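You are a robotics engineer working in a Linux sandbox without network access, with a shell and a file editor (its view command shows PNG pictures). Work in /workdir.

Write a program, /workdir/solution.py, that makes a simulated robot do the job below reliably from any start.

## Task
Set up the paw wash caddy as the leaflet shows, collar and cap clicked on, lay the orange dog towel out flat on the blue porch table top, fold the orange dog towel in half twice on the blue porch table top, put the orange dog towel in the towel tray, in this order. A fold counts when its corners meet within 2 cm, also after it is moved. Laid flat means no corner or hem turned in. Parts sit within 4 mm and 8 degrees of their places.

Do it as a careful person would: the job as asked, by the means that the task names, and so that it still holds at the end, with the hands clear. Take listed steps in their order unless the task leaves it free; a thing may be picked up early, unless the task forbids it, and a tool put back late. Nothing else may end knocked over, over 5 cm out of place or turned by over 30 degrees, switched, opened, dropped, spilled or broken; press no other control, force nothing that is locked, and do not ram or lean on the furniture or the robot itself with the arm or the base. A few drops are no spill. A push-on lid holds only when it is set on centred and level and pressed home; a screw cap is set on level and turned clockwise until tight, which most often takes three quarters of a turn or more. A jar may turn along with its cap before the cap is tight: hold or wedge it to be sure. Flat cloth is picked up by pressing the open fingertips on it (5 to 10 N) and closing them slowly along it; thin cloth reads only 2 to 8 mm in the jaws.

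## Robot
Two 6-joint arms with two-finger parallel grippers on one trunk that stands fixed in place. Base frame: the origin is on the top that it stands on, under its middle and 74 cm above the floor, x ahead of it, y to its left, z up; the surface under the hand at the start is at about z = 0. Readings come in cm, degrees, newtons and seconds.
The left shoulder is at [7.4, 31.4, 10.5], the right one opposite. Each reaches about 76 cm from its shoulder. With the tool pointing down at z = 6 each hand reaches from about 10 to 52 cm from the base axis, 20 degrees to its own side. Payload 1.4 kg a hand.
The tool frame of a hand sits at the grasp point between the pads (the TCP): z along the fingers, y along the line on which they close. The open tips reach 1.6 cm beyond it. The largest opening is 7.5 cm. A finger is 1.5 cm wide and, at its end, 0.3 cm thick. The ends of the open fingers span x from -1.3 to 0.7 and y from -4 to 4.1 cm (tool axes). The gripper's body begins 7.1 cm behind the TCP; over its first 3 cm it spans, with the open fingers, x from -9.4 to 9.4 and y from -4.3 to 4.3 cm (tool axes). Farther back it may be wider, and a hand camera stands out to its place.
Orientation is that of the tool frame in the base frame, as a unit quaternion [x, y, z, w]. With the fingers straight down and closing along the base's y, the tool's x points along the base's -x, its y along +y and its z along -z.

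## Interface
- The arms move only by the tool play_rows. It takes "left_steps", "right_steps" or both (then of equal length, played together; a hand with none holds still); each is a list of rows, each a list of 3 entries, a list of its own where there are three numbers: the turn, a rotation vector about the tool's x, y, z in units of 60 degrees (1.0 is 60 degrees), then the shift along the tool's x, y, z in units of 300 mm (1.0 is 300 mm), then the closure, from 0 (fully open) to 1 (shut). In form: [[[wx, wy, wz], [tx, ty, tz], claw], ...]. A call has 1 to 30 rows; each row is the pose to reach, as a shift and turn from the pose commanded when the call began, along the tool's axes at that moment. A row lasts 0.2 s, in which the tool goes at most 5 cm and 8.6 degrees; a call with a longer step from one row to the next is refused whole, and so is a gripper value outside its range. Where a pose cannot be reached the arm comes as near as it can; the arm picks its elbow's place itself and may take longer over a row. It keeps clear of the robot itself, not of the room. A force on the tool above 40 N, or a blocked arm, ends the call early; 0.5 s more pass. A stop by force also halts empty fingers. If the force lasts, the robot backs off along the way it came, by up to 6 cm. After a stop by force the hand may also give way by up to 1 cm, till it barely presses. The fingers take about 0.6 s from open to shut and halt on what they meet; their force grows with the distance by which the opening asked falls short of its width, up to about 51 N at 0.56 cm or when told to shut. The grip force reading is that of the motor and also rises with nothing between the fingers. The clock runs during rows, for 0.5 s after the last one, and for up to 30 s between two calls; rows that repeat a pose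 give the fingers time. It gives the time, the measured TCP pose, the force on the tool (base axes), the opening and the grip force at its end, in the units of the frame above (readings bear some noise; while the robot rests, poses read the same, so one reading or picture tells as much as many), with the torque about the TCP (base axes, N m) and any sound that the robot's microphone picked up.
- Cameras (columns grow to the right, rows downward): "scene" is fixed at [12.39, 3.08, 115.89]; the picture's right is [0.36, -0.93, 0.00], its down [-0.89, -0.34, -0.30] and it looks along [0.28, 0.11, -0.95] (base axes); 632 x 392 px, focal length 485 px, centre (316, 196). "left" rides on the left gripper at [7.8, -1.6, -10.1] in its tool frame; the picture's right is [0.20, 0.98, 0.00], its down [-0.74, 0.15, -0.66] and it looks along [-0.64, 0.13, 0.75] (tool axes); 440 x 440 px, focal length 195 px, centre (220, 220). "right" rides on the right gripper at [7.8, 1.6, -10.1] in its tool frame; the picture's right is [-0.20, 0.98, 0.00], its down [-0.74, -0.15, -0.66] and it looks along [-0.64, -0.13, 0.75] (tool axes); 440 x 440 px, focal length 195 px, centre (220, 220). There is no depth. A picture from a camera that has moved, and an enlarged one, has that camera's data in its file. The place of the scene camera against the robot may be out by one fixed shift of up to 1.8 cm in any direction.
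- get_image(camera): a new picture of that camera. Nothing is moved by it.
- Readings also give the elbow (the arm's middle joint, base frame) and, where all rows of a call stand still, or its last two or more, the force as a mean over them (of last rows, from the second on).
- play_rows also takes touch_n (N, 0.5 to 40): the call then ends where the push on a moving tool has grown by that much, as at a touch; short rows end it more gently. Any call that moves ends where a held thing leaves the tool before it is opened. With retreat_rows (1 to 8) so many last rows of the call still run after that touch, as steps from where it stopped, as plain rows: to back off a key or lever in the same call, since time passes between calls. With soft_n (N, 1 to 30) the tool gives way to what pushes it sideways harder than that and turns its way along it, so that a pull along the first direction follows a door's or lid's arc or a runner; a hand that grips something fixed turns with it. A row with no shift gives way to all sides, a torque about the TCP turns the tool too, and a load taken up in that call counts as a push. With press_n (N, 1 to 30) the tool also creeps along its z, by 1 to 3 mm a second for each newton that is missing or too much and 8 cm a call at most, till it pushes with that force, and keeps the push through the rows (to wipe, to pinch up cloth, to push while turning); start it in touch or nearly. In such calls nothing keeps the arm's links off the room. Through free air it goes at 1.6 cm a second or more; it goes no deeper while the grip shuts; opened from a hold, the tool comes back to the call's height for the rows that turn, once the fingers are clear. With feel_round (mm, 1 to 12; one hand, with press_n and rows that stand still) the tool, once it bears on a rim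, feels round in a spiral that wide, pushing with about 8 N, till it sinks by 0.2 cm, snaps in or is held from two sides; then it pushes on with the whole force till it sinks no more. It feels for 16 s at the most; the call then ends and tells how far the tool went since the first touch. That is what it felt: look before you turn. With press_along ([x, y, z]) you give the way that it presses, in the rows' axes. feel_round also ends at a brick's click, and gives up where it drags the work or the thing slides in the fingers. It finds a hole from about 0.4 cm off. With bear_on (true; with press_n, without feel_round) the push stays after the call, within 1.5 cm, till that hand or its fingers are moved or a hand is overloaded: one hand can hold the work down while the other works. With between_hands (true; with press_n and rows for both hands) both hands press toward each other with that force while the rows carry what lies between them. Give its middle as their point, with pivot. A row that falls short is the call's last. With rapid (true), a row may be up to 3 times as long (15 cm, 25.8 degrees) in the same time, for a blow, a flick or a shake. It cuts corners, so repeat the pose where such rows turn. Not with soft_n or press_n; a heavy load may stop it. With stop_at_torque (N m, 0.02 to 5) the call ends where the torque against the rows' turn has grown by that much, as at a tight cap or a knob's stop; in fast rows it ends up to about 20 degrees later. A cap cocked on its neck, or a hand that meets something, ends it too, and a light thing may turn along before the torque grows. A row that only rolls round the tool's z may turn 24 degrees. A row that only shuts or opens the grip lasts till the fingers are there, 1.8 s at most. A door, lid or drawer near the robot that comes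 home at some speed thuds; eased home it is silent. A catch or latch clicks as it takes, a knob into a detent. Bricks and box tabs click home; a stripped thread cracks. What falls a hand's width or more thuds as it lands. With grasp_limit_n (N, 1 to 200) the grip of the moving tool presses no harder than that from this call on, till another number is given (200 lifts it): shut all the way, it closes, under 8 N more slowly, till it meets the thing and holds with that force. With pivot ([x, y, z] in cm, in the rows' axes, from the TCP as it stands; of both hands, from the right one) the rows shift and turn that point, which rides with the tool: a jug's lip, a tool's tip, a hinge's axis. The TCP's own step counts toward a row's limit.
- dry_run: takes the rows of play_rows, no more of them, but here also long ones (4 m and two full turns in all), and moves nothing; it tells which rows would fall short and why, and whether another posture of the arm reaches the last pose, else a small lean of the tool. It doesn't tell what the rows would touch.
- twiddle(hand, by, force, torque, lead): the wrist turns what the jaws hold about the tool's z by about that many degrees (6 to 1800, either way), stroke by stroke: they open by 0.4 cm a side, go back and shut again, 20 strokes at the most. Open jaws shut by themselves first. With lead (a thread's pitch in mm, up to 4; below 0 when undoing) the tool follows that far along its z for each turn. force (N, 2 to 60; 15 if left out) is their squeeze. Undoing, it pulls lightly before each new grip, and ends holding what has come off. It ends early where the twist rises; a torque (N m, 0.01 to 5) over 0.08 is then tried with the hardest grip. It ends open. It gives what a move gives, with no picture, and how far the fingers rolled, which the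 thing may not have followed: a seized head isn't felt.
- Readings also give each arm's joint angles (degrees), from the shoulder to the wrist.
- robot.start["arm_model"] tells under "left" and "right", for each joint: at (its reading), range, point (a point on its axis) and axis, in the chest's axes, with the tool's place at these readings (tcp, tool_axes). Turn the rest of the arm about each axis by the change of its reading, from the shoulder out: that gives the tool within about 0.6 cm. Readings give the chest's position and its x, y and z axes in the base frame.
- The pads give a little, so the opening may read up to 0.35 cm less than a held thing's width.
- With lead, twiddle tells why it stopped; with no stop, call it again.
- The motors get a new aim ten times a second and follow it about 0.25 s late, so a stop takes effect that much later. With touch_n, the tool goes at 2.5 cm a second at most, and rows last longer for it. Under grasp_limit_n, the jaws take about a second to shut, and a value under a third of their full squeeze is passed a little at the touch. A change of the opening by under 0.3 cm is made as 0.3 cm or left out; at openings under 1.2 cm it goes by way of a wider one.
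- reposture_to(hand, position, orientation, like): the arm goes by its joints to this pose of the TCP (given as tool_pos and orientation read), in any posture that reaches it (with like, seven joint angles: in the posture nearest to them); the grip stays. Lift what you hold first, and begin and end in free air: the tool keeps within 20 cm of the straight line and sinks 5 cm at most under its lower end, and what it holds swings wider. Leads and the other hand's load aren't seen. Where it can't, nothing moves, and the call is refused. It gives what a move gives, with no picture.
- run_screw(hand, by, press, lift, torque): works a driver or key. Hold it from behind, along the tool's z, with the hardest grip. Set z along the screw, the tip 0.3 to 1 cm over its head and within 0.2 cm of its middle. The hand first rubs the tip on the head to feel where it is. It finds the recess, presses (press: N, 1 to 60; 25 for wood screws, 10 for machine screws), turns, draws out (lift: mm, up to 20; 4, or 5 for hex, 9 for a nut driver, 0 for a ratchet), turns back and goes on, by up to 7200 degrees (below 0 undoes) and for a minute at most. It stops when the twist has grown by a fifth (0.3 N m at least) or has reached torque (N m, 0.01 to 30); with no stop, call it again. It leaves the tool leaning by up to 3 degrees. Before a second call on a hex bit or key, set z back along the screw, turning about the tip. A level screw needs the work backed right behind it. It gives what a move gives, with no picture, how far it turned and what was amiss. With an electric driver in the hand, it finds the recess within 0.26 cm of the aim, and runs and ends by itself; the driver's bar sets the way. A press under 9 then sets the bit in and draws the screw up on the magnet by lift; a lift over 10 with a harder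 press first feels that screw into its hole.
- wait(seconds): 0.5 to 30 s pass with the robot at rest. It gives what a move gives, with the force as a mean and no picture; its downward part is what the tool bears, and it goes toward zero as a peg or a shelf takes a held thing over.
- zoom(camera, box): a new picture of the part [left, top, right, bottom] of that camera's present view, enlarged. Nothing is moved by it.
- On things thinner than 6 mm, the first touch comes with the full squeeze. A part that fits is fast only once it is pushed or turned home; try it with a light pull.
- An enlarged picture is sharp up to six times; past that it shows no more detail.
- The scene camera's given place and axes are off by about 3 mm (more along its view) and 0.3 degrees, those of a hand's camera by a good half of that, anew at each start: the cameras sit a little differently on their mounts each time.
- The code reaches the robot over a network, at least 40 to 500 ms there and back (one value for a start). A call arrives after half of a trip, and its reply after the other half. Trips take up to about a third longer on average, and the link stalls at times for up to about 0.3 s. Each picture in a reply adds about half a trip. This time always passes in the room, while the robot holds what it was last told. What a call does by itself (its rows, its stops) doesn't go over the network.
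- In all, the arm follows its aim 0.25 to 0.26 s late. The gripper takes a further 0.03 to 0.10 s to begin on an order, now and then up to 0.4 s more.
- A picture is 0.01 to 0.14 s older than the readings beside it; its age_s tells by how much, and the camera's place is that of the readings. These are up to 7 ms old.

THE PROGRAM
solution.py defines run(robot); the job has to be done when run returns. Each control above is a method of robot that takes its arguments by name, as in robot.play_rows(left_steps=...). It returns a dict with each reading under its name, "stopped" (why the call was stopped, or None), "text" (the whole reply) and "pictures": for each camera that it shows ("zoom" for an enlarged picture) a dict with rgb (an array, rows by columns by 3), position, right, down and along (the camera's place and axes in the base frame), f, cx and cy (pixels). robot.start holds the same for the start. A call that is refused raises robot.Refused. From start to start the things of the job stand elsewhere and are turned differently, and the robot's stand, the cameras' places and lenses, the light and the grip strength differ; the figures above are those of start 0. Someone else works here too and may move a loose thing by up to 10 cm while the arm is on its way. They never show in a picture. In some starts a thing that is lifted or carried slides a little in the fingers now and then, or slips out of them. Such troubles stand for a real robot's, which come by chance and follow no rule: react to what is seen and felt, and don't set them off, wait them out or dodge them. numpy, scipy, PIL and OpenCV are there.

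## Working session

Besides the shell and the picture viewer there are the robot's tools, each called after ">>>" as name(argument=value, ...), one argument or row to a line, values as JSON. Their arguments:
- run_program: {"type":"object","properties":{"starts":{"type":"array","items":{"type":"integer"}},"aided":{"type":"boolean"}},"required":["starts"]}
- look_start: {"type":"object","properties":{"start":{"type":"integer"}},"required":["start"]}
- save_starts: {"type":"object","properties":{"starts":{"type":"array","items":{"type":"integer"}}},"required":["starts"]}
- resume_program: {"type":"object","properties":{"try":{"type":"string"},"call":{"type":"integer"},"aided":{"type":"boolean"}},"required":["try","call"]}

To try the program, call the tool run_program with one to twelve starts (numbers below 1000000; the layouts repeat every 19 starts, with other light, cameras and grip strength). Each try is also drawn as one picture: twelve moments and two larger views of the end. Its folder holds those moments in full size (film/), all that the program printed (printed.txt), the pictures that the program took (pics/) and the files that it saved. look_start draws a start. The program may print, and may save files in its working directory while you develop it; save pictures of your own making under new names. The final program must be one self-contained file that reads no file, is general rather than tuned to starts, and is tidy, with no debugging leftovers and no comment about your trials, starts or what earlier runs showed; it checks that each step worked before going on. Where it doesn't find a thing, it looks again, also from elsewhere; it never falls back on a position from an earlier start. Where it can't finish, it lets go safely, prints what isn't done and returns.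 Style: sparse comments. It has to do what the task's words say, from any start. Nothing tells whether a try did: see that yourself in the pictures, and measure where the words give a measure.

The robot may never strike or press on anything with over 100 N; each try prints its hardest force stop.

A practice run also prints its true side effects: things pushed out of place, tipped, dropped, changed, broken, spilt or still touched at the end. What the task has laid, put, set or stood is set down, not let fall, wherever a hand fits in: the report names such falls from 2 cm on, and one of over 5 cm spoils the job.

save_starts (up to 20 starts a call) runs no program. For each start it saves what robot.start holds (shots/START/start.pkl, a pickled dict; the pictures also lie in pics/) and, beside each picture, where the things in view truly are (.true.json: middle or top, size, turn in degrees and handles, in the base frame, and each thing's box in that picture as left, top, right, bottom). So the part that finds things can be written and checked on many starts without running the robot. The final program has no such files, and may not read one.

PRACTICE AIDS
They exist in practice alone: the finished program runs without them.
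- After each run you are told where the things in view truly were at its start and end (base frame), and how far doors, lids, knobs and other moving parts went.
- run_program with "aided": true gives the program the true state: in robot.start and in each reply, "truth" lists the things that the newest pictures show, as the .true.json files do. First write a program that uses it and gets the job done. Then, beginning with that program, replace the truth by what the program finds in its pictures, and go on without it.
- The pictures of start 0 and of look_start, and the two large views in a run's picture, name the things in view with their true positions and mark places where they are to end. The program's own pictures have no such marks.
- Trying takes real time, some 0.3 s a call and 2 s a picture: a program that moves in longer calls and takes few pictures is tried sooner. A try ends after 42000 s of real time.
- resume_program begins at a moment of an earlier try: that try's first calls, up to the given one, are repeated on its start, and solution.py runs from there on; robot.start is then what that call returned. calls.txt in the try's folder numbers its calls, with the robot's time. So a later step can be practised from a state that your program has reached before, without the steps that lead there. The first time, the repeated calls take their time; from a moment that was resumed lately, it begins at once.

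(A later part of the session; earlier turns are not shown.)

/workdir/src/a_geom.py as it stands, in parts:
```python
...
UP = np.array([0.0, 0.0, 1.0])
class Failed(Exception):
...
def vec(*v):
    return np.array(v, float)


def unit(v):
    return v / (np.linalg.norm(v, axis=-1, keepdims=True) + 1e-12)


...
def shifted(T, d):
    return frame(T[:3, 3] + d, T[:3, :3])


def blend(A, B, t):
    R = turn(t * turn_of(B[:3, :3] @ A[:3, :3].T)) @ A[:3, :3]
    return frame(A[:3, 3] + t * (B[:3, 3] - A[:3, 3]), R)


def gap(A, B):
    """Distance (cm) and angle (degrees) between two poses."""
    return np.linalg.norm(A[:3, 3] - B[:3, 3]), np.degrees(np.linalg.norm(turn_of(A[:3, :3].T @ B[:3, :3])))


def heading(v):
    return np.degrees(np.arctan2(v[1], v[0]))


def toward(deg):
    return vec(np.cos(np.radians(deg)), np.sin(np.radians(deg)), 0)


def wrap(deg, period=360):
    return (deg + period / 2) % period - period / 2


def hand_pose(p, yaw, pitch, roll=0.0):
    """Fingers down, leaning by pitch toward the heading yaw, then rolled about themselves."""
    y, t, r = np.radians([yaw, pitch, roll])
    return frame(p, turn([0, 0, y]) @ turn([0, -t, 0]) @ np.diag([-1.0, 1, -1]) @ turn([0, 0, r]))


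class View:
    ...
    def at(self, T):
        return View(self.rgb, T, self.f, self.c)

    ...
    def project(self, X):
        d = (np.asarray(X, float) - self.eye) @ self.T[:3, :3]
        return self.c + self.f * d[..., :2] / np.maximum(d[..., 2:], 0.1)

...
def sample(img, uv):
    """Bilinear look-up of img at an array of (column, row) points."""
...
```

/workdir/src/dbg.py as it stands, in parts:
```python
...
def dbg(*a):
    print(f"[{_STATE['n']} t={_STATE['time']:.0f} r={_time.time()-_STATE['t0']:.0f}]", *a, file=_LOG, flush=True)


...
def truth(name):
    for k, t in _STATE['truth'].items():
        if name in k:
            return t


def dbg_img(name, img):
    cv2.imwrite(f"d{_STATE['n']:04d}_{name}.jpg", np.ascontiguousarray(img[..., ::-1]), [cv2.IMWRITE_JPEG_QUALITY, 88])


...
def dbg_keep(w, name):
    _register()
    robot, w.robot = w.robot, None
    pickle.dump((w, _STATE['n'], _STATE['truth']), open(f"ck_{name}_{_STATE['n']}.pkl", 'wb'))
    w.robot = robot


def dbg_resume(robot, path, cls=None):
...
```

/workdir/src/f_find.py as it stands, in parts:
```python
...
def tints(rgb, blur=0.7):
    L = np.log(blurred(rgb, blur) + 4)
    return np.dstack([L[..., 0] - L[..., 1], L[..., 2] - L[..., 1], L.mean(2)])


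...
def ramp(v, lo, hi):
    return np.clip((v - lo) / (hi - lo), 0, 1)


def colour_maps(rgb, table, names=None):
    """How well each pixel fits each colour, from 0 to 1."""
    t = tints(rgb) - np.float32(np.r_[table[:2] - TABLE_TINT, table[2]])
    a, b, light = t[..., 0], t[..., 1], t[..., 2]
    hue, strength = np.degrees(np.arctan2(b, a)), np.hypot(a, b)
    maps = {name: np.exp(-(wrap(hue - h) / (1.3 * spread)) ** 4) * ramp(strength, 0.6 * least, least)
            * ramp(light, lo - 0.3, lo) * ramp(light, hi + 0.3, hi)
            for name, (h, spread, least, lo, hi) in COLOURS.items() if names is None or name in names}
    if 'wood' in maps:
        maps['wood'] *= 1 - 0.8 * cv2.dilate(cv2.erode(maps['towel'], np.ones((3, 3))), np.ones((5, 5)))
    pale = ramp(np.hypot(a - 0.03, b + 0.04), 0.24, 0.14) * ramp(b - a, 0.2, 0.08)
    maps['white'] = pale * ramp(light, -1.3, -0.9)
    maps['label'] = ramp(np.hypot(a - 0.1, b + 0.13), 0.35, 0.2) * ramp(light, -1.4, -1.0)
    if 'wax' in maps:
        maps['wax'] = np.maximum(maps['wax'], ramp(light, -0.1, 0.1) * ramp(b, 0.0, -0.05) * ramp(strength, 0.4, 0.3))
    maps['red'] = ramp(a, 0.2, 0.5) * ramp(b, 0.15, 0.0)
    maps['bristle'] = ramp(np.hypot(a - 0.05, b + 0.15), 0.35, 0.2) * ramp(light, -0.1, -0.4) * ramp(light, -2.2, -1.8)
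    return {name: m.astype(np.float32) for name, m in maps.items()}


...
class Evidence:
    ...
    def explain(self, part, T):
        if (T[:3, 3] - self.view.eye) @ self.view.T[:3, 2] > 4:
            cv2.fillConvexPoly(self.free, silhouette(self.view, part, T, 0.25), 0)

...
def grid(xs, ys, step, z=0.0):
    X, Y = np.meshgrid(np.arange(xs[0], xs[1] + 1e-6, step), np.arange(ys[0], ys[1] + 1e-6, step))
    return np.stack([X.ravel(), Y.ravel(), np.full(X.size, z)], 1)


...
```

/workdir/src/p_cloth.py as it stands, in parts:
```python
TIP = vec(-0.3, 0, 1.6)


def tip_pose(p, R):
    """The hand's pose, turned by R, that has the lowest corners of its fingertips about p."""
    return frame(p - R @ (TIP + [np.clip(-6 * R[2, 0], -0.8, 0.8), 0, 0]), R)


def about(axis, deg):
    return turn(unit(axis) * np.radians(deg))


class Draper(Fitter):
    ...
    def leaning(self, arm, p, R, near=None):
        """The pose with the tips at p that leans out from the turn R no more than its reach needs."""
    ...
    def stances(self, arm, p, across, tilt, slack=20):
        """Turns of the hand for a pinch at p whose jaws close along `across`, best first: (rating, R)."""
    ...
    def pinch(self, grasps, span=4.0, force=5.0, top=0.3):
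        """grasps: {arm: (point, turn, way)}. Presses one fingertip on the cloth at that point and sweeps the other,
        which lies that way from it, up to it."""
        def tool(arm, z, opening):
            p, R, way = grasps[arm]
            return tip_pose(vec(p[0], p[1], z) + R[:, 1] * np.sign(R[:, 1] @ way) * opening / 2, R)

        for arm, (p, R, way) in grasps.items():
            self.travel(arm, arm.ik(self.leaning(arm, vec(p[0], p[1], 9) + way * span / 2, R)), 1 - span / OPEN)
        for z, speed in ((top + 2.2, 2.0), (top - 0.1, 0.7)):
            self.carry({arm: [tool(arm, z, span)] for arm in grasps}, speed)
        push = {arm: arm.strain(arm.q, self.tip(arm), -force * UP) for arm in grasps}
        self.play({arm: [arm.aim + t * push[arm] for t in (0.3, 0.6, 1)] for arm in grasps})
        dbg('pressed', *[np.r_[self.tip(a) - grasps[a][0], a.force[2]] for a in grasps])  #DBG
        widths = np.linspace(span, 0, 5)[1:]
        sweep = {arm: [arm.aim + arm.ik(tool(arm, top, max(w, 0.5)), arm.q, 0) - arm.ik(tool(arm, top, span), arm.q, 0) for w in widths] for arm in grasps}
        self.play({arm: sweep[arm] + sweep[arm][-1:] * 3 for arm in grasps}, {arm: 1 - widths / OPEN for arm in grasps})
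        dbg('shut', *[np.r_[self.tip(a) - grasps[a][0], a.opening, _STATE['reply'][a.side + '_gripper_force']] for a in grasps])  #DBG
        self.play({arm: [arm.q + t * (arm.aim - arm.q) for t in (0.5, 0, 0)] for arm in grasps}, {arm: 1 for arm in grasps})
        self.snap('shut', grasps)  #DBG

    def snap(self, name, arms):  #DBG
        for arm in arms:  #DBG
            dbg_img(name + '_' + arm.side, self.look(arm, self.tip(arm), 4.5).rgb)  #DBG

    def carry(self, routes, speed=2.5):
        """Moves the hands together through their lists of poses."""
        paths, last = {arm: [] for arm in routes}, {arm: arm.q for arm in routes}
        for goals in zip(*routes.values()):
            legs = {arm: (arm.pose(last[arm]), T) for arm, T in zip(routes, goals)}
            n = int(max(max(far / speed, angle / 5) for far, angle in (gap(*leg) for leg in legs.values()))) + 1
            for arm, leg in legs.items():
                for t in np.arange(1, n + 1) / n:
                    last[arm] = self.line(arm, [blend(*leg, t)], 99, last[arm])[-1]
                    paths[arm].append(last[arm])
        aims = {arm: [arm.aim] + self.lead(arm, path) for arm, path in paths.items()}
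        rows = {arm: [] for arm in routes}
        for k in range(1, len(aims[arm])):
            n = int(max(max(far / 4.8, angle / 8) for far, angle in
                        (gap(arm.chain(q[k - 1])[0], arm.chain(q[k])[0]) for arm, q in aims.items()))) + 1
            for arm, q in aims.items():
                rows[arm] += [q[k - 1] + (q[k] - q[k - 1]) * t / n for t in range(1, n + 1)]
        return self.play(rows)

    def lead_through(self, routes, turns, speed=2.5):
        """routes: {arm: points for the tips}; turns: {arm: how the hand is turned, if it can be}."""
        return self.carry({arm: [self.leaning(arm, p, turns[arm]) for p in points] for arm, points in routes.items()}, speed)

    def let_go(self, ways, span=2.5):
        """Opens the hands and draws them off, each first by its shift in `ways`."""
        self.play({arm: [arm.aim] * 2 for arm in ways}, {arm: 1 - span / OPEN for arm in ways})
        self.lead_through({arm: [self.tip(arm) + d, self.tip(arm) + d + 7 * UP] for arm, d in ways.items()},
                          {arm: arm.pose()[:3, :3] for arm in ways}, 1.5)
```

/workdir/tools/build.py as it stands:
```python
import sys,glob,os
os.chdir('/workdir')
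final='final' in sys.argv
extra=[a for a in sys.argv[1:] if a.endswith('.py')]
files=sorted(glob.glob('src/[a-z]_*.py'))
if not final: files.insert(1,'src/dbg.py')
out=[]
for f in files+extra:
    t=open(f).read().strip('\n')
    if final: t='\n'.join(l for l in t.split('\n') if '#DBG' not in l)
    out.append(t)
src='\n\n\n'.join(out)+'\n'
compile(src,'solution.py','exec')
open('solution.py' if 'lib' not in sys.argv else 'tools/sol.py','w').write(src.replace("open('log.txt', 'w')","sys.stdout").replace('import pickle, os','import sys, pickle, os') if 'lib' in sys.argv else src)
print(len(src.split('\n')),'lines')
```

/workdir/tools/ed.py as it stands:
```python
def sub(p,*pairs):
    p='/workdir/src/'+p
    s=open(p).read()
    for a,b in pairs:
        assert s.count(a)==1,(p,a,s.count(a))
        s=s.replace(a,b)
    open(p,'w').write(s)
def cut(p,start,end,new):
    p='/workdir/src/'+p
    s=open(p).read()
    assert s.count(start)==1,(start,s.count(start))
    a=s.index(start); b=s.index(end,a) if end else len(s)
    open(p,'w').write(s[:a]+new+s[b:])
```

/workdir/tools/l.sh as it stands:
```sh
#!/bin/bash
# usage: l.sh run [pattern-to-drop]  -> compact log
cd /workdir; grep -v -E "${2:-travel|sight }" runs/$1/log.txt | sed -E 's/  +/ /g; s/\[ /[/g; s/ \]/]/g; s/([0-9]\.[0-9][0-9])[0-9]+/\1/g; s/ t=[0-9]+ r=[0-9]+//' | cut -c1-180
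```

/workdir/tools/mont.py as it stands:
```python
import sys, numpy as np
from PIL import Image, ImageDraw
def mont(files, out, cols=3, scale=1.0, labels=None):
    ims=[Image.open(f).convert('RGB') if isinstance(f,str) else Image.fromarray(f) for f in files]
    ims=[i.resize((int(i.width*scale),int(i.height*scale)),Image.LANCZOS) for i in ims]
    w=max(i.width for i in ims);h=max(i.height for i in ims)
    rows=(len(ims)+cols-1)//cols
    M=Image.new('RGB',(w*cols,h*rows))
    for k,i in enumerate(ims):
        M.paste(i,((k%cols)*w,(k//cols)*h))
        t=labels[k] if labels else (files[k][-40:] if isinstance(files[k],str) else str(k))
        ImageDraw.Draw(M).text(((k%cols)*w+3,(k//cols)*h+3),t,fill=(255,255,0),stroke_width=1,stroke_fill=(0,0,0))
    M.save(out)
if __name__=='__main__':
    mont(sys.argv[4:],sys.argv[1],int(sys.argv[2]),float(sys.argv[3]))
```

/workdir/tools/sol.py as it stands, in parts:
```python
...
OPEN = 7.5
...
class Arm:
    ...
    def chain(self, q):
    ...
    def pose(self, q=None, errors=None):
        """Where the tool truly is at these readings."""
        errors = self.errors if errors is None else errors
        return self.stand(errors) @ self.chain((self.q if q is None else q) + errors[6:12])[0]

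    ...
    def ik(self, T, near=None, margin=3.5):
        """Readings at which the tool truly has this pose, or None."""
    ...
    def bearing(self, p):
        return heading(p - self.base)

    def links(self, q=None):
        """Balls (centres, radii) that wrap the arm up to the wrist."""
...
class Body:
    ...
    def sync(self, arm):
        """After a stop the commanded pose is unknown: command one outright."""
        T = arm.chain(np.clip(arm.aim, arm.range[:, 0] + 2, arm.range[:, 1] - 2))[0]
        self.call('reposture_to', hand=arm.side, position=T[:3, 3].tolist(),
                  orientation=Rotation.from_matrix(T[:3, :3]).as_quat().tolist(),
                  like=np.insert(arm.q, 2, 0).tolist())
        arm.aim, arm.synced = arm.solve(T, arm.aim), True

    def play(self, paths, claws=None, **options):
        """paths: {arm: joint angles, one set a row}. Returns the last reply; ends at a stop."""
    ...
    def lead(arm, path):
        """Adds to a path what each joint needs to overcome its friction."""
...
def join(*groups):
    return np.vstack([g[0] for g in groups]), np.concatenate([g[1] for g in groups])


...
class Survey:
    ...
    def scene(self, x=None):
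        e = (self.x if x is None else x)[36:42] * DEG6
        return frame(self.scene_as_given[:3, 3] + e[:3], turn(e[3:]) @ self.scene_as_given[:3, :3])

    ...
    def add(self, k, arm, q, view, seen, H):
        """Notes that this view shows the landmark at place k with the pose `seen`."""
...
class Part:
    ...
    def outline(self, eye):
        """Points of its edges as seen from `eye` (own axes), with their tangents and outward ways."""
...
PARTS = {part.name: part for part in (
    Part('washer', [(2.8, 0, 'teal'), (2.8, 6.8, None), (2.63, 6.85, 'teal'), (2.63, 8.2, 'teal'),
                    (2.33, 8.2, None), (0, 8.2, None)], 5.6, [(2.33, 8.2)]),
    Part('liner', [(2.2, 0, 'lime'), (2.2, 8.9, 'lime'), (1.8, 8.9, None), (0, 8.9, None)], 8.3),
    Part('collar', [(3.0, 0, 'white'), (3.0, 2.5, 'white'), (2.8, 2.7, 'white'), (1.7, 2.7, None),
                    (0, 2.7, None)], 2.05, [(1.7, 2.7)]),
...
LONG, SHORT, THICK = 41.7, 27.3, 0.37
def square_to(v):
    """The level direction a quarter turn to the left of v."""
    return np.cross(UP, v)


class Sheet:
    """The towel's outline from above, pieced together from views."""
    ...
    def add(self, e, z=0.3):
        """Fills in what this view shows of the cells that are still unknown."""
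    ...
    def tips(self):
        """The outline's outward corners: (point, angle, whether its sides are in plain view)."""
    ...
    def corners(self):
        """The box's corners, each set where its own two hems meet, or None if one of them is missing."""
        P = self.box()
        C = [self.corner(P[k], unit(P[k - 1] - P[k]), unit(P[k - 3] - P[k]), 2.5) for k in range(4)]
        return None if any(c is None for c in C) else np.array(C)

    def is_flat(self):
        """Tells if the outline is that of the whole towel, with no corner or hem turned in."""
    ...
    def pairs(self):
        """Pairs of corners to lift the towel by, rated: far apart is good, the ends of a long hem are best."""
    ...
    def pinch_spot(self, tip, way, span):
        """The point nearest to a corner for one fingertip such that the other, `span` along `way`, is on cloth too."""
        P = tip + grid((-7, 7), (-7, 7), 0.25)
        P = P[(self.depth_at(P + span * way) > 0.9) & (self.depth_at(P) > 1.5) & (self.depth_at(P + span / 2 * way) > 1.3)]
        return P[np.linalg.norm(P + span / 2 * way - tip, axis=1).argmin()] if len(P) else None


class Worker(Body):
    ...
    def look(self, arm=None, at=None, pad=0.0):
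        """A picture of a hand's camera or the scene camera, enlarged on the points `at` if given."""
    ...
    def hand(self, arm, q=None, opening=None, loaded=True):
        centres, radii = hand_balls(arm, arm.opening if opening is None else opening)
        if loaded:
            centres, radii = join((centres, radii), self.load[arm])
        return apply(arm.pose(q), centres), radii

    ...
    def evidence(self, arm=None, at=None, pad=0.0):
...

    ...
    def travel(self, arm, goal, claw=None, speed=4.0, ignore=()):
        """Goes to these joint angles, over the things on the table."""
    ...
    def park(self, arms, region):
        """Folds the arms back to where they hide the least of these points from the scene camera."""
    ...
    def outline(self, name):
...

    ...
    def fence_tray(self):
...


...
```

View /workdir/v/a.png

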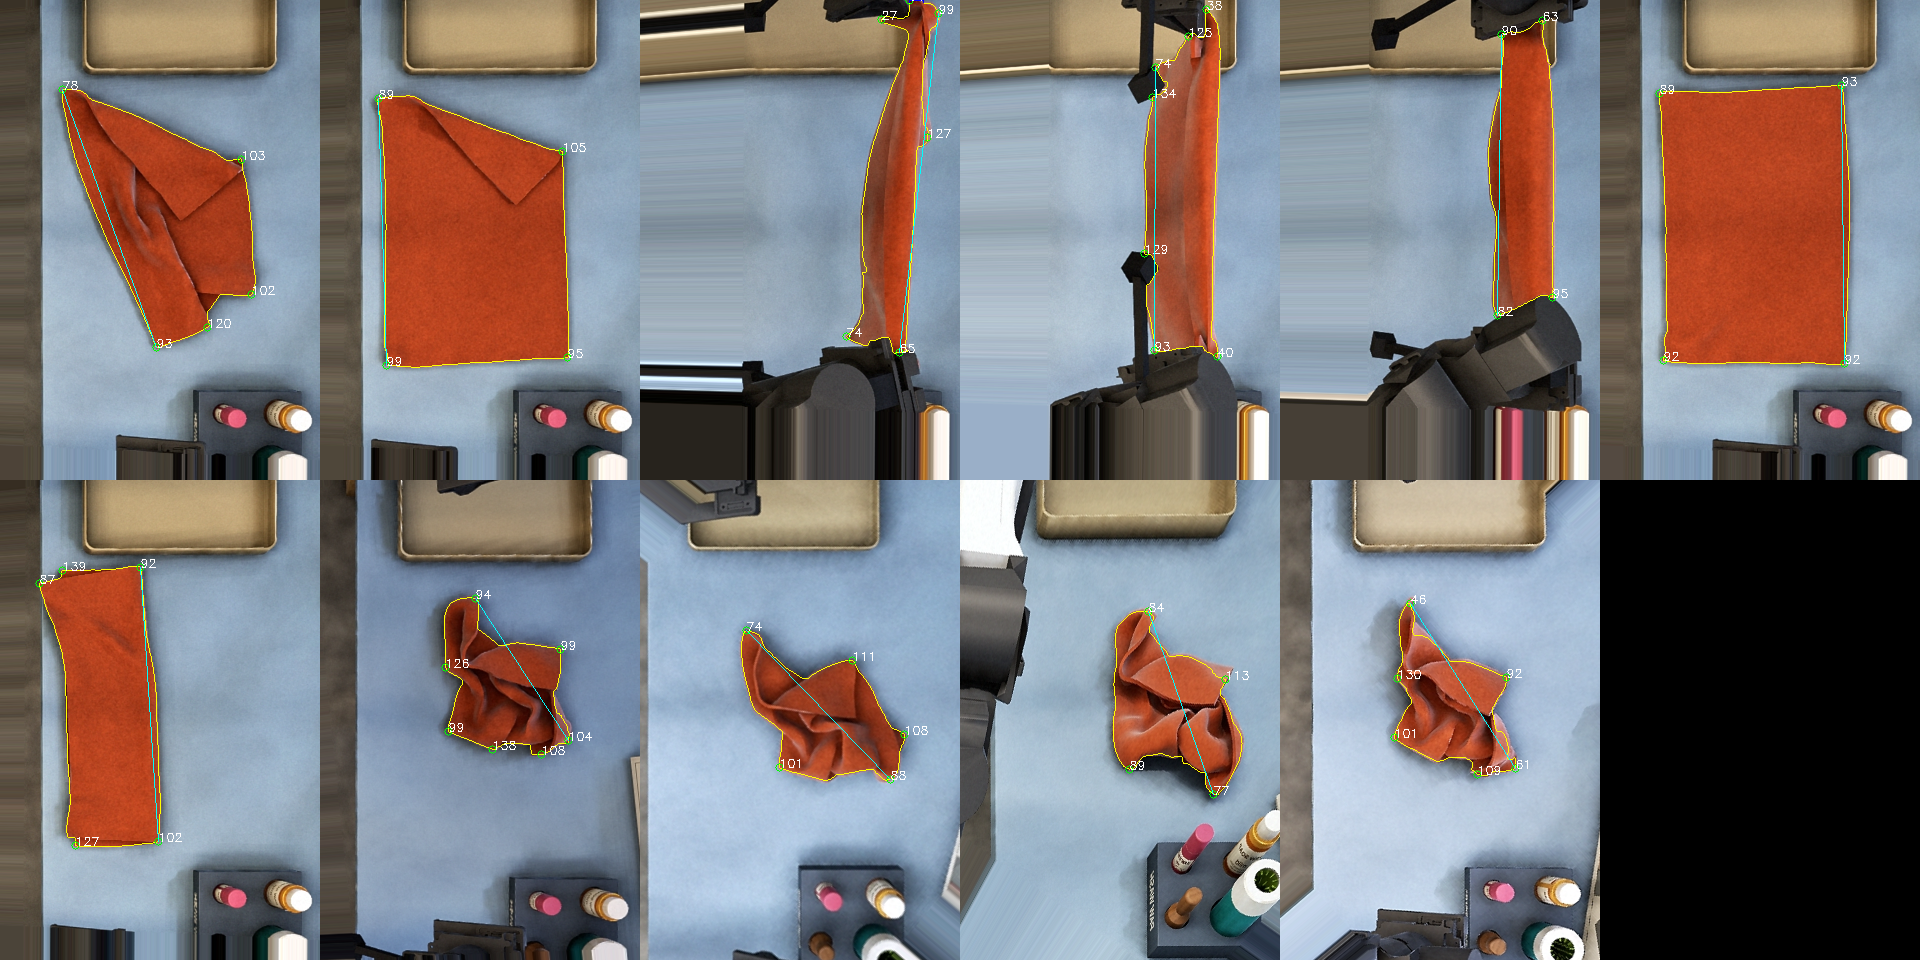

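```bash
cd /workdir && python3 - <<'E'
import sys; sys.path.insert(0,'/workdir/tools')
from ed import *
sub('f_find.py',("ramp(a, 0.2, 0.5) * ramp(b, 0.15, 0.0)","ramp(a, 0.18, 0.46) * ramp(b, 0.15, 0.0)"))
cut('p_cloth.py','    def snap(self',None,'''    def snap(self, name, arms):  #DBG
        for arm in arms:  #DBG
            dbg_img(name + '_' + arm.side, self.look(arm, self.tip(arm), 4.5).rgb)  #DBG

    def carry(self, routes, speed=2.5, openings=None):
        """Moves the hands together through their lists of poses. openings: of the jaws, row by row."""
        for arm in routes:
            if not arm.synced:
                self.sync(arm)
        paths, last = {arm: [] for arm in routes}, {arm: arm.q for arm in routes}
        for goals in zip(*routes.values()):
            legs = {arm: (arm.pose(last[arm]), T) for arm, T in zip(routes, goals)}
            n = int(max(max(far / speed, angle / 5) for far, angle in (gap(*leg) for leg in legs.values()))) + 1
            for arm, leg in legs.items():
                for t in np.arange(1, n + 1) / n:
                    last[arm] = self.line(arm, [blend(*leg, t)], 99, last[arm])[-1]
                    paths[arm].append(last[arm])
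        aims = {arm: [arm.aim] + self.lead(arm, path) for arm, path in paths.items()}
        rows = {arm: [] for arm in routes}
        for k in range(1, len(aims[arm])):
            n = int(max(max(far / 4.8, angle / 8) for far, angle in
                        (gap(arm.chain(q[k - 1])[0], arm.chain(q[k])[0]) for arm, q in aims.items()))) + 1
            for arm, q in aims.items():
                rows[arm] += [q[k - 1] + (q[k] - q[k - 1]) * t / n for t in range(1, n + 1)]
        if openings is None:
            return self.play(rows)
        return self.play({arm: r + r[-1:] * (len(openings) - len(r)) for arm, r in rows.items()},
                         {arm: 1 - openings / OPEN for arm in rows})

    def lead_through(self, routes, turns, speed=2.5):
        """routes: {arm: points for the tips}; turns: {arm: how the hand is turned, if it can be}."""
        return self.carry({arm: [self.leaning(arm, p, turns[arm]) for p in points] for arm, points in routes.items()}, speed)

    def let_go(self, ways, span=SPAN):
        """Opens each hand by moving only the finger that lies its way from the other, and lifts it."""
        self.carry({arm: [shifted(arm.pose(), way * span / 2)] for arm, way in ways.items()}, span / 7.9,
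                   span * vec(0, 0.3, 0.55, 0.8, 1))
        self.lead_through({arm: [self.tip(arm) + z * UP for z in (3, 9)] for arm in ways},
                          {arm: arm.pose()[:3, :3] for arm in ways}, 2.0)

    def cloth_view(self, arm=None, at=None, pad=0.0):
        """Evidence in which whatever may hide the towel counts as unknown."""
        e = self.evidence(arm, at, pad)
        for name in self.marks if arm is None else ():
            top = self.outline(name)
            cv2.fillConvexPoly(e.free, cv2.convexHull(e.view.project(np.vstack([top, top * [1, 1, 0]])).astype(np.int32)), 0)
        e.free = np.maximum(e.free, cv2.dilate(e.maps['red'], np.ones((3, 3))) > 0.9)
        e.free[[0, -1]], e.free[:, [0, -1]] = 0, 0
        for name in self.filled:
            e.explain(PARTS[name], self.places[name])
        return e

    def see_towel(self, z=0.3):
        """The towel's outline, from the scene camera and, where that can't see it, from the hands."""
        self.park(self.arms, TOWEL_AREA)
        e = self.cloth_view(None, TOWEL_AREA, 3)
        sheet = Sheet((10, 66), (-50, 50)).add(e, z)
        if not sheet.sure.all() or sheet.area < 100:
            sheet.add(self.cloth_view(), z)
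        for arm in self.arms:
            doubt = sheet.rim[~sheet.sure & (arm.out * sheet.rim[:, 1] > 0)]
            if len(doubt) > 10:
                p = doubt.mean(0)
                T = self.leaning(arm, p + 15 * UP - 3 * toward(arm.bearing(p)), hand_pose(p, arm.bearing(p), 0)[:3, :3])
                self.travel(arm, arm.ik(T))
                sheet.add(self.cloth_view(arm), z)
                self.park([arm], TOWEL_AREA)
        dbg_sheet(self, sheet, e)  #DBG
        if sheet.area < 100:
            raise Failed('the towel was not found')
        return sheet
''')
sub('p_cloth.py',("TIP = vec(-0.3, 0, 1.6)\n","TIP = vec(-0.3, 0, 1.6)\nSPAN = 4.0\nTOWEL_AREA = grid((22, 58), (-26, 22), 6, 2.0)\n"),
("        self.snap('shut', grasps)  #DBG\n","        dbg('grip', *[a.opening for a in grasps])  #DBG\n"))
open('/workdir/src/dbg.py','a').write('''

def dbg_sheet(w, s, e):
    X = s.X[::2, ::2][int(20/.3):int(84/.3), int(6/.3):int(52/.3)]
    im = np.ascontiguousarray(sample(e.view.rgb, e.view.project(X + 0.3 * UP)))
    px = lambda p: tuple(((p - X[0, 0])[:2] / .3).round().astype(int).tolist())
    for p, k in zip(s.rim[::3], s.sure[::3]):
        if not k:
            cv2.circle(im, px(p), 1, (0, 0, 255), -1)
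    for p, a, pl in s.tips():
        cv2.circle(im, px(p), 3, (0, 255, 0), 1)
    dbg_img('sheet', im.transpose(1, 0, 2)[::-1, ::-1])
    t = truth('dog towel')
    if t:
        dbg('towel', np.array(t['own_corners']).tolist(), 'open', t['lies_open'], 'top', t['top_z'])
''')
E
cat > src/q_spread.py <<'E'
ALONG, ACROSS = vec(1, 0, 0), vec(0, 1, 0)
HANG = 30.0


class Spreader(Draper):
    """Lays the towel out flat: again and again it is lifted by two corners, pulled taut and laid down."""

    def choose_place(self):
        """The middle of the flat towel's near hem: by the table's edge, between the caddy and the tray."""
        self.park(self.arms, TOWEL_AREA)
        X = grid((8, 34), (-20, 20), 0.25).reshape(161, -1, 3)
        t = sample(tints(self.look().rgb), self.cameras['scene'].at(self.survey.scene()).project(X)) - self.tables['scene']
        on_top = np.median(t[..., 1] - t[..., 0], 0) > -0.2
        edge = X[0, np.argmax(ndimage.minimum_filter1d(on_top, 9, origin=-4)), 0]
        between = (self.outline('caddy')[:, 1].min() + self.outline('tray')[:, 1].max()) / 2
        self.home = vec(max(edge + 2.5, 22), between, 0)
        dbg('edge', edge, self.home)  #DBG
        self.posts['towel'] = (37, 0, 32, 5.5)

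    def lay_route(self, outward, half):
        """Where the middle between the hands passes when they lay the hanging towel down."""
        end = self.home + (SHORT - 1.8 if outward else 1.8) * ALONG
        aside = max(0.0, half + 4 - LONG / 2) * ACROSS
        steps = ((29, HANG), (28, 22), (16, 11), (6, 3), (0, 0.9))
        return [end + (-back if outward else back) * ALONG + (1 - back / 29) * aside + z * UP for back, z in steps]

    def apart(self, postures):
        """The least distance between the two arms at these joint angles."""
        (a, r), (b, s) = (join(self.hand(arm, q, SPAN), arm.links(q)) for arm, q in postures.items())
        return (np.linalg.norm(a[:, None] - b, axis=2) - r[:, None] - s).min()

    def plan_lift(self, sheet, ends):
        """Pinches at these two corners from which the towel can be laid, or None."""
        ends = sorted(ends, key=lambda p: -p[1])
        far, v = np.linalg.norm(ends[0] - ends[1]), unit(ends[0] - ends[1])
        outward = (sheet.middle - ends[0]) @ square_to(v) > 5 and far < LONG + 2
        route, grasps, turns = self.lay_route(outward, 17), {}, {}
        for arm, tip in zip(self.arms, ends):
            options = []
            for off in (0, 20, -20, 45, -45, 70, -70):
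                way = toward(heading(arm.out * v) + off)
                p = sheet.pinch_spot(tip, way, SPAN)
                for rating, R in [] if p is None else self.stances(arm, p + SPAN / 2 * way, way, 0, 0)[:3]:
                    level = hand_pose(p, heading(-R[:, 0]) + 90 - heading(v), 0)[:3, :3]
                    if all(abs(wrap(heading(-level[:, 0]) - arm.bearing(c + arm.out * 17 * ACROSS))) < 100 for c in route):
                        options.append((rating - 0.012 * abs(off) - 0.3 * np.linalg.norm(p + SPAN / 2 * way - tip), (p, R, way), level))
                if options and max(o[0] for o in options) > 0.2:
                    break
            if not options or max(o[0] for o in options) < -2.5:
                return None
            _, grasps[arm], turns[arm] = max(options, key=lambda o: o[0])
        if self.apart({arm: arm.ik(tip_pose(p, R), margin=0) for arm, (p, R, _) in grasps.items()}) < 1:
            return None
        return grasps, turns, outward

    def hang_and_lay(self, grasps, turns, outward):
        left, right = self.arms
        self.pinch(grasps)
        if min(arm.opening for arm in self.arms) < 0.1:
            self.let_go({arm: grasps[arm][2] for arm in self.arms})
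            return
        line = self.tip(left) - self.tip(right)
        middle, half, swing = (self.tip(left) + self.tip(right)) / 2, np.hypot(*line[:2]) / 2, 90 - heading(line)
        top = self.lay_route(outward, half)[0]

        def poses(stops):
            """stops: (middle, half the distance of the hands, how far their line is still to turn)."""
            return {arm: [self.leaning(arm, c + arm.out * h * toward(90 - a), about(UP, -a) @ turns[arm]) for c, h, a in stops]
                    for arm in self.arms}

        lifted = middle + (HANG - 6) * UP
        self.carry(poses([(middle + 4 * UP, half, swing), (middle + 14 * UP, half, swing), (lifted, half, swing)]
                         + [(lifted + t * (top - lifted), half, (1 - t) * swing) for t in (0.33, 0.67, 1)]), 3.5)
        while half < 22:
            asked = half + 1.8
            self.carry(poses([(top, asked, 0)]), 1.0)
            half = (self.tip(left) - self.tip(right))[1] / 2
            dbg('stretch', round(asked, 1), round(half, 1), left.force[1], right.force[1], left.opening, right.opening)  #DBG
            if half < asked - 0.8:
                break
        dbg_img('hang', self.look(None, grid((16, 60), (-26, 26), 4, 15.0)).rgb[::2, ::2])  #DBG
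        stops = [(c, half - 0.5, 0) for c in self.lay_route(outward, half)]
        for first in range(1, len(stops)):
            if not self.carry(poses(stops[first:]), 2.8)['stopped']:
                break
        self.let_go({arm: about(UP, swing) @ grasps[arm][2] for arm in self.arms})

    def lies_ready(self, sheet):
        if not sheet.is_flat():
            return False
        C = sheet.corners()
        near = np.abs(C[[0, 3]] - self.home - np.outer([1, -1], LONG / 2 * ACROSS))
        return near[:, 0].max() < 3 and near[:, 1].max() < 2.8 and C[:, 0].min() > self.home[0] - 2.2

    def spread(self):
        used = []
        for attempt in range(12):
            sheet = self.see_towel()
            if self.lies_ready(sheet):
                return sheet
            dbg_keep(self, 'spread')  #DBG
            worn = [sum(0.3 * (np.linalg.norm(u - p) < 4) + 0.3 * (np.linalg.norm(u - q) < 4) for u in used) for _, p, q in sheet.pairs()]
            for (rating, *ends), wear in sorted(zip(sheet.pairs(), worn), key=lambda o: o[1] - o[0][0])[:10]:
                plan = self.plan_lift(sheet, ends)
                dbg('pair', round(rating, 1), round(wear, 1), *ends, np.linalg.norm(ends[0] - ends[1]), plan and ('outward' if plan[2] else 'toward'))  #DBG
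                if plan:
                    break
            else:
                raise Failed('no two corners of the towel are within reach')
            self.hang_and_lay(*plan)
            used += list(ends) + [self.tip(arm) * [1, 1, 0] + 2 * arm.out * ACROSS for arm in self.arms]
        raise Failed('the towel does not lie flat')
E
cat > /tmp/exp.py <<'E'
def run(robot):
    w=dbg_resume(robot,'017_start2/ck_both_296.pkl',Spreader)
    w.fence_tray()
    w.choose_place()
    w.spread(); dbg_keep(w,'flat')
E
python3 tools/build.py /tmp/exp.py
```

```text
2050 lines
```

>>> resume_program(
  try="017_start2",
  call=296,
  aided=true,
)

```text
start 2: the program ran to its end; ended at 641 s after 106 calls; force stops 0; side effects: none; picture: runs/030_start2/film.png
truly, at the start (base frame, cm): paw washer middle [25.9, 12.1, 4.1], turned 2.0 degrees; paw soap middle [31.5, 32.7, 5.0], turned 131.0 degrees; paw balm stick middle [37.3, 16.5, 3.8], turned 30.0 degrees; mud brush middle [45.9, 17.1, 3.5], turned 145.0 degrees; bristle liner middle [24.3, 31.6, 4.5], turned 85.0 degrees; splash collar middle [53.5, 45.2, 1.4], turned 125.0 degrees; balm cap middle [40.5, 58.3, 1.1], turned -74.0 degrees; orange dog towel middle [39.3, -4.0, 2.3], its own corners [[42.2, -6.6, 0.4], [51.3, -1.4, 0.3], [44.8, -5.9, 2.0], [25.8, -17.2, 1.2]], 27% lying open; blue porch table top top [57.5, 0.0, 0.0], turned -180.0 degrees; tray top [40.0, -35.0, 0.4], turned -90.0 degrees; towel tray middle [40.0, -35.0, 1.5], turned -90.0 degrees; paw wash caddy middle [50.0, 29.5, 1.5], turned -90.0 degrees
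truly, at the end (base frame, cm): paw washer middle [53.1, 32.8, 4.6], turned 42.0 degrees; paw soap middle [54.1, 25.2, 5.5], turned 119.0 degrees; paw balm stick middle [46.1, 25.2, 4.3], turned 47.0 degrees; mud brush middle [45.4, 33.0, 4.0], turned 167.0 degrees; bristle liner middle [53.0, 32.8, 5.4], turned 48.0 degrees; splash collar middle [53.1, 32.8, 8.9], turned 110.0 degrees; balm cap middle [46.1, 25.2, 7.5], turned -120.0 degrees; orange dog towel middle [36.7, -0.6, 0.3], its own corners [[23.9, 20.2, 0.4], [50.0, 20.3, 0.3], [50.4, -20.2, 0.3], [23.6, -21.5, 0.3]], 98% lying open; blue porch table top top [57.5, 0.0, 0.0], turned -180.0 degrees; tray top [40.0, -35.0, 0.4], turned -90.0 degrees; paw wash caddy middle [50.0, 29.5, 1.5], turned -90.0 degrees; towel tray middle [40.0, -35.0, 1.5], turned -90.0 degrees
```

```bash
cd /workdir; R=$(ls runs | tail -1); tools/l.sh $R "travel|sight |pressed|shut"; rm -f v/a.png; python3 tools/mont.py v/a.png 6 1 runs/$R/d*.jpg
```

```text
[299] edge 20.25 [22.75 -1.11 0.]
[302] towel [[42.2, -6.6, 0.4], [51.3, -1.4, 0.3], [44.8, -5.9, 2.0], [25.8, -17.2, 1.2]] open 0.27 top 6.5
[302] pair 3.9 0 [26.5 -17. 0.] [50.05 3.4 0.] 31.15 toward
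[309] grip 0.74 0.68
[311] stretch 13.3 13.2 -1.9 1.5 0.65 0.5
[312] stretch 15.0 14.7 -0.9 0.5 0.65 0.5
[313] stretch 16.5 16.2 -1.3 0.9 0.65 0.5
[314] stretch 18.0 17.3 -1.7 3.0 0.65 0.5
[315] stretch 19.1 17.9 -3.1 2.7 0.65 0.5
[322] towel [[44.0, 8.5, 0.4], [29.8, 17.2, 3.2], [38.1, -5.6, 0.3], [24.3, -20.7, 0.3]] open 0.53 top 3.6
[322] pair 6.4 0.9 [22.3 21.1 0.] [24.55 -20.3 0.] 41.46 toward
[329] grip 0.9 0.4
[331] stretch 18.6 18.1 -1.0 1.2 0.87 0.37
[332] stretch 19.9 18.8 -2.0 3.5 0.87 0.37
[339] towel [[45.5, 7.8, 0.6], [27.0, 25.5, 1.1], [43.2, -1.8, 0.3], [22.0, -18.8, 0.3]] open 0.6 top 3.2
[339] pair 5.3 0.0 [27.4 26.2 0.] [19.3 -13.1 0.] 40.12 toward
[346] grip 0.4 0.5
[348] stretch 19.0 18.9 -0.1 1.4 0.4 0.5
[349] stretch 20.7 20.3 -1.1 1.7 0.4 0.5
[350] stretch 22.1 21.2 -2.1 2.7 0.4 0.5
[357] towel [[43.1, 8.2, 0.8], [21.9, 25.0, 0.3], [45.6, -3.8, 0.3], [26.3, -23.2, 0.3]] open 0.62 top 2.7
[357] pair 5.4 0.6 [45.85 -3.5 0.] [22.3 25.45 0.] 37.31 outward
[364] grip 0.43 0.4
[366] stretch 16.8 16.5 -4.3 2.3 0.43 0.4
[367] stretch 18.3 17.2 -6.0 6.6 0.43 0.4
[374] towel [[28.9, 21.3, 0.3], [54.6, 14.0, 0.3], [49.0, -21.9, 0.3], [21.8, -19.4, 0.3]] open 0.94 top 2.6
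[374] flat? [[29.1, 21.8], [55.3, 15.0], [49.5, -21.7], [22.0, -19.0]] [-0.23 0.32 -4.56 -0.26] 0.44 3.12 0.95
[374] pair 7.1 1.2 [29.2 21.7 0.] [22.15 -18.95 0.] 41.25 toward
[381] grip 0.28 0.34
[383] stretch 18.4 17.2 -2.9 3.3 0.28 0.28
[390] towel [[22.2, 19.3, 0.4], [48.7, 20.6, 0.3], [50.1, -21.1, 0.3], [22.5, -20.9, 0.3]] open 0.99 top 1.2
[390] flat? [[22.4, 19.8], [49.4, 21.3], [50.5, -20.8], [22.9, -20.5]] [-0.34 0.32 -1.4 0.38] 0.26 0.65 1.0
[390] pair 8.2 0.6 [50.5 -20.6 0.] [49.3 20.95 0.] 41.56 outward
[397] grip 0.4 0.0
[402] towel [[23.9, 20.2, 0.4], [50.0, 20.3, 0.3], [50.4, -20.2, 0.3], [23.6, -21.5, 0.3]] open 0.98 top 1.3
[402] flat? [[24.2, 20.6], [50.6, 21.0], [50.9, -20.1], [23.8, -21.0]] [-0.88 -0.17 -0.65 -0.09] 0.34 1.15 0.99
```

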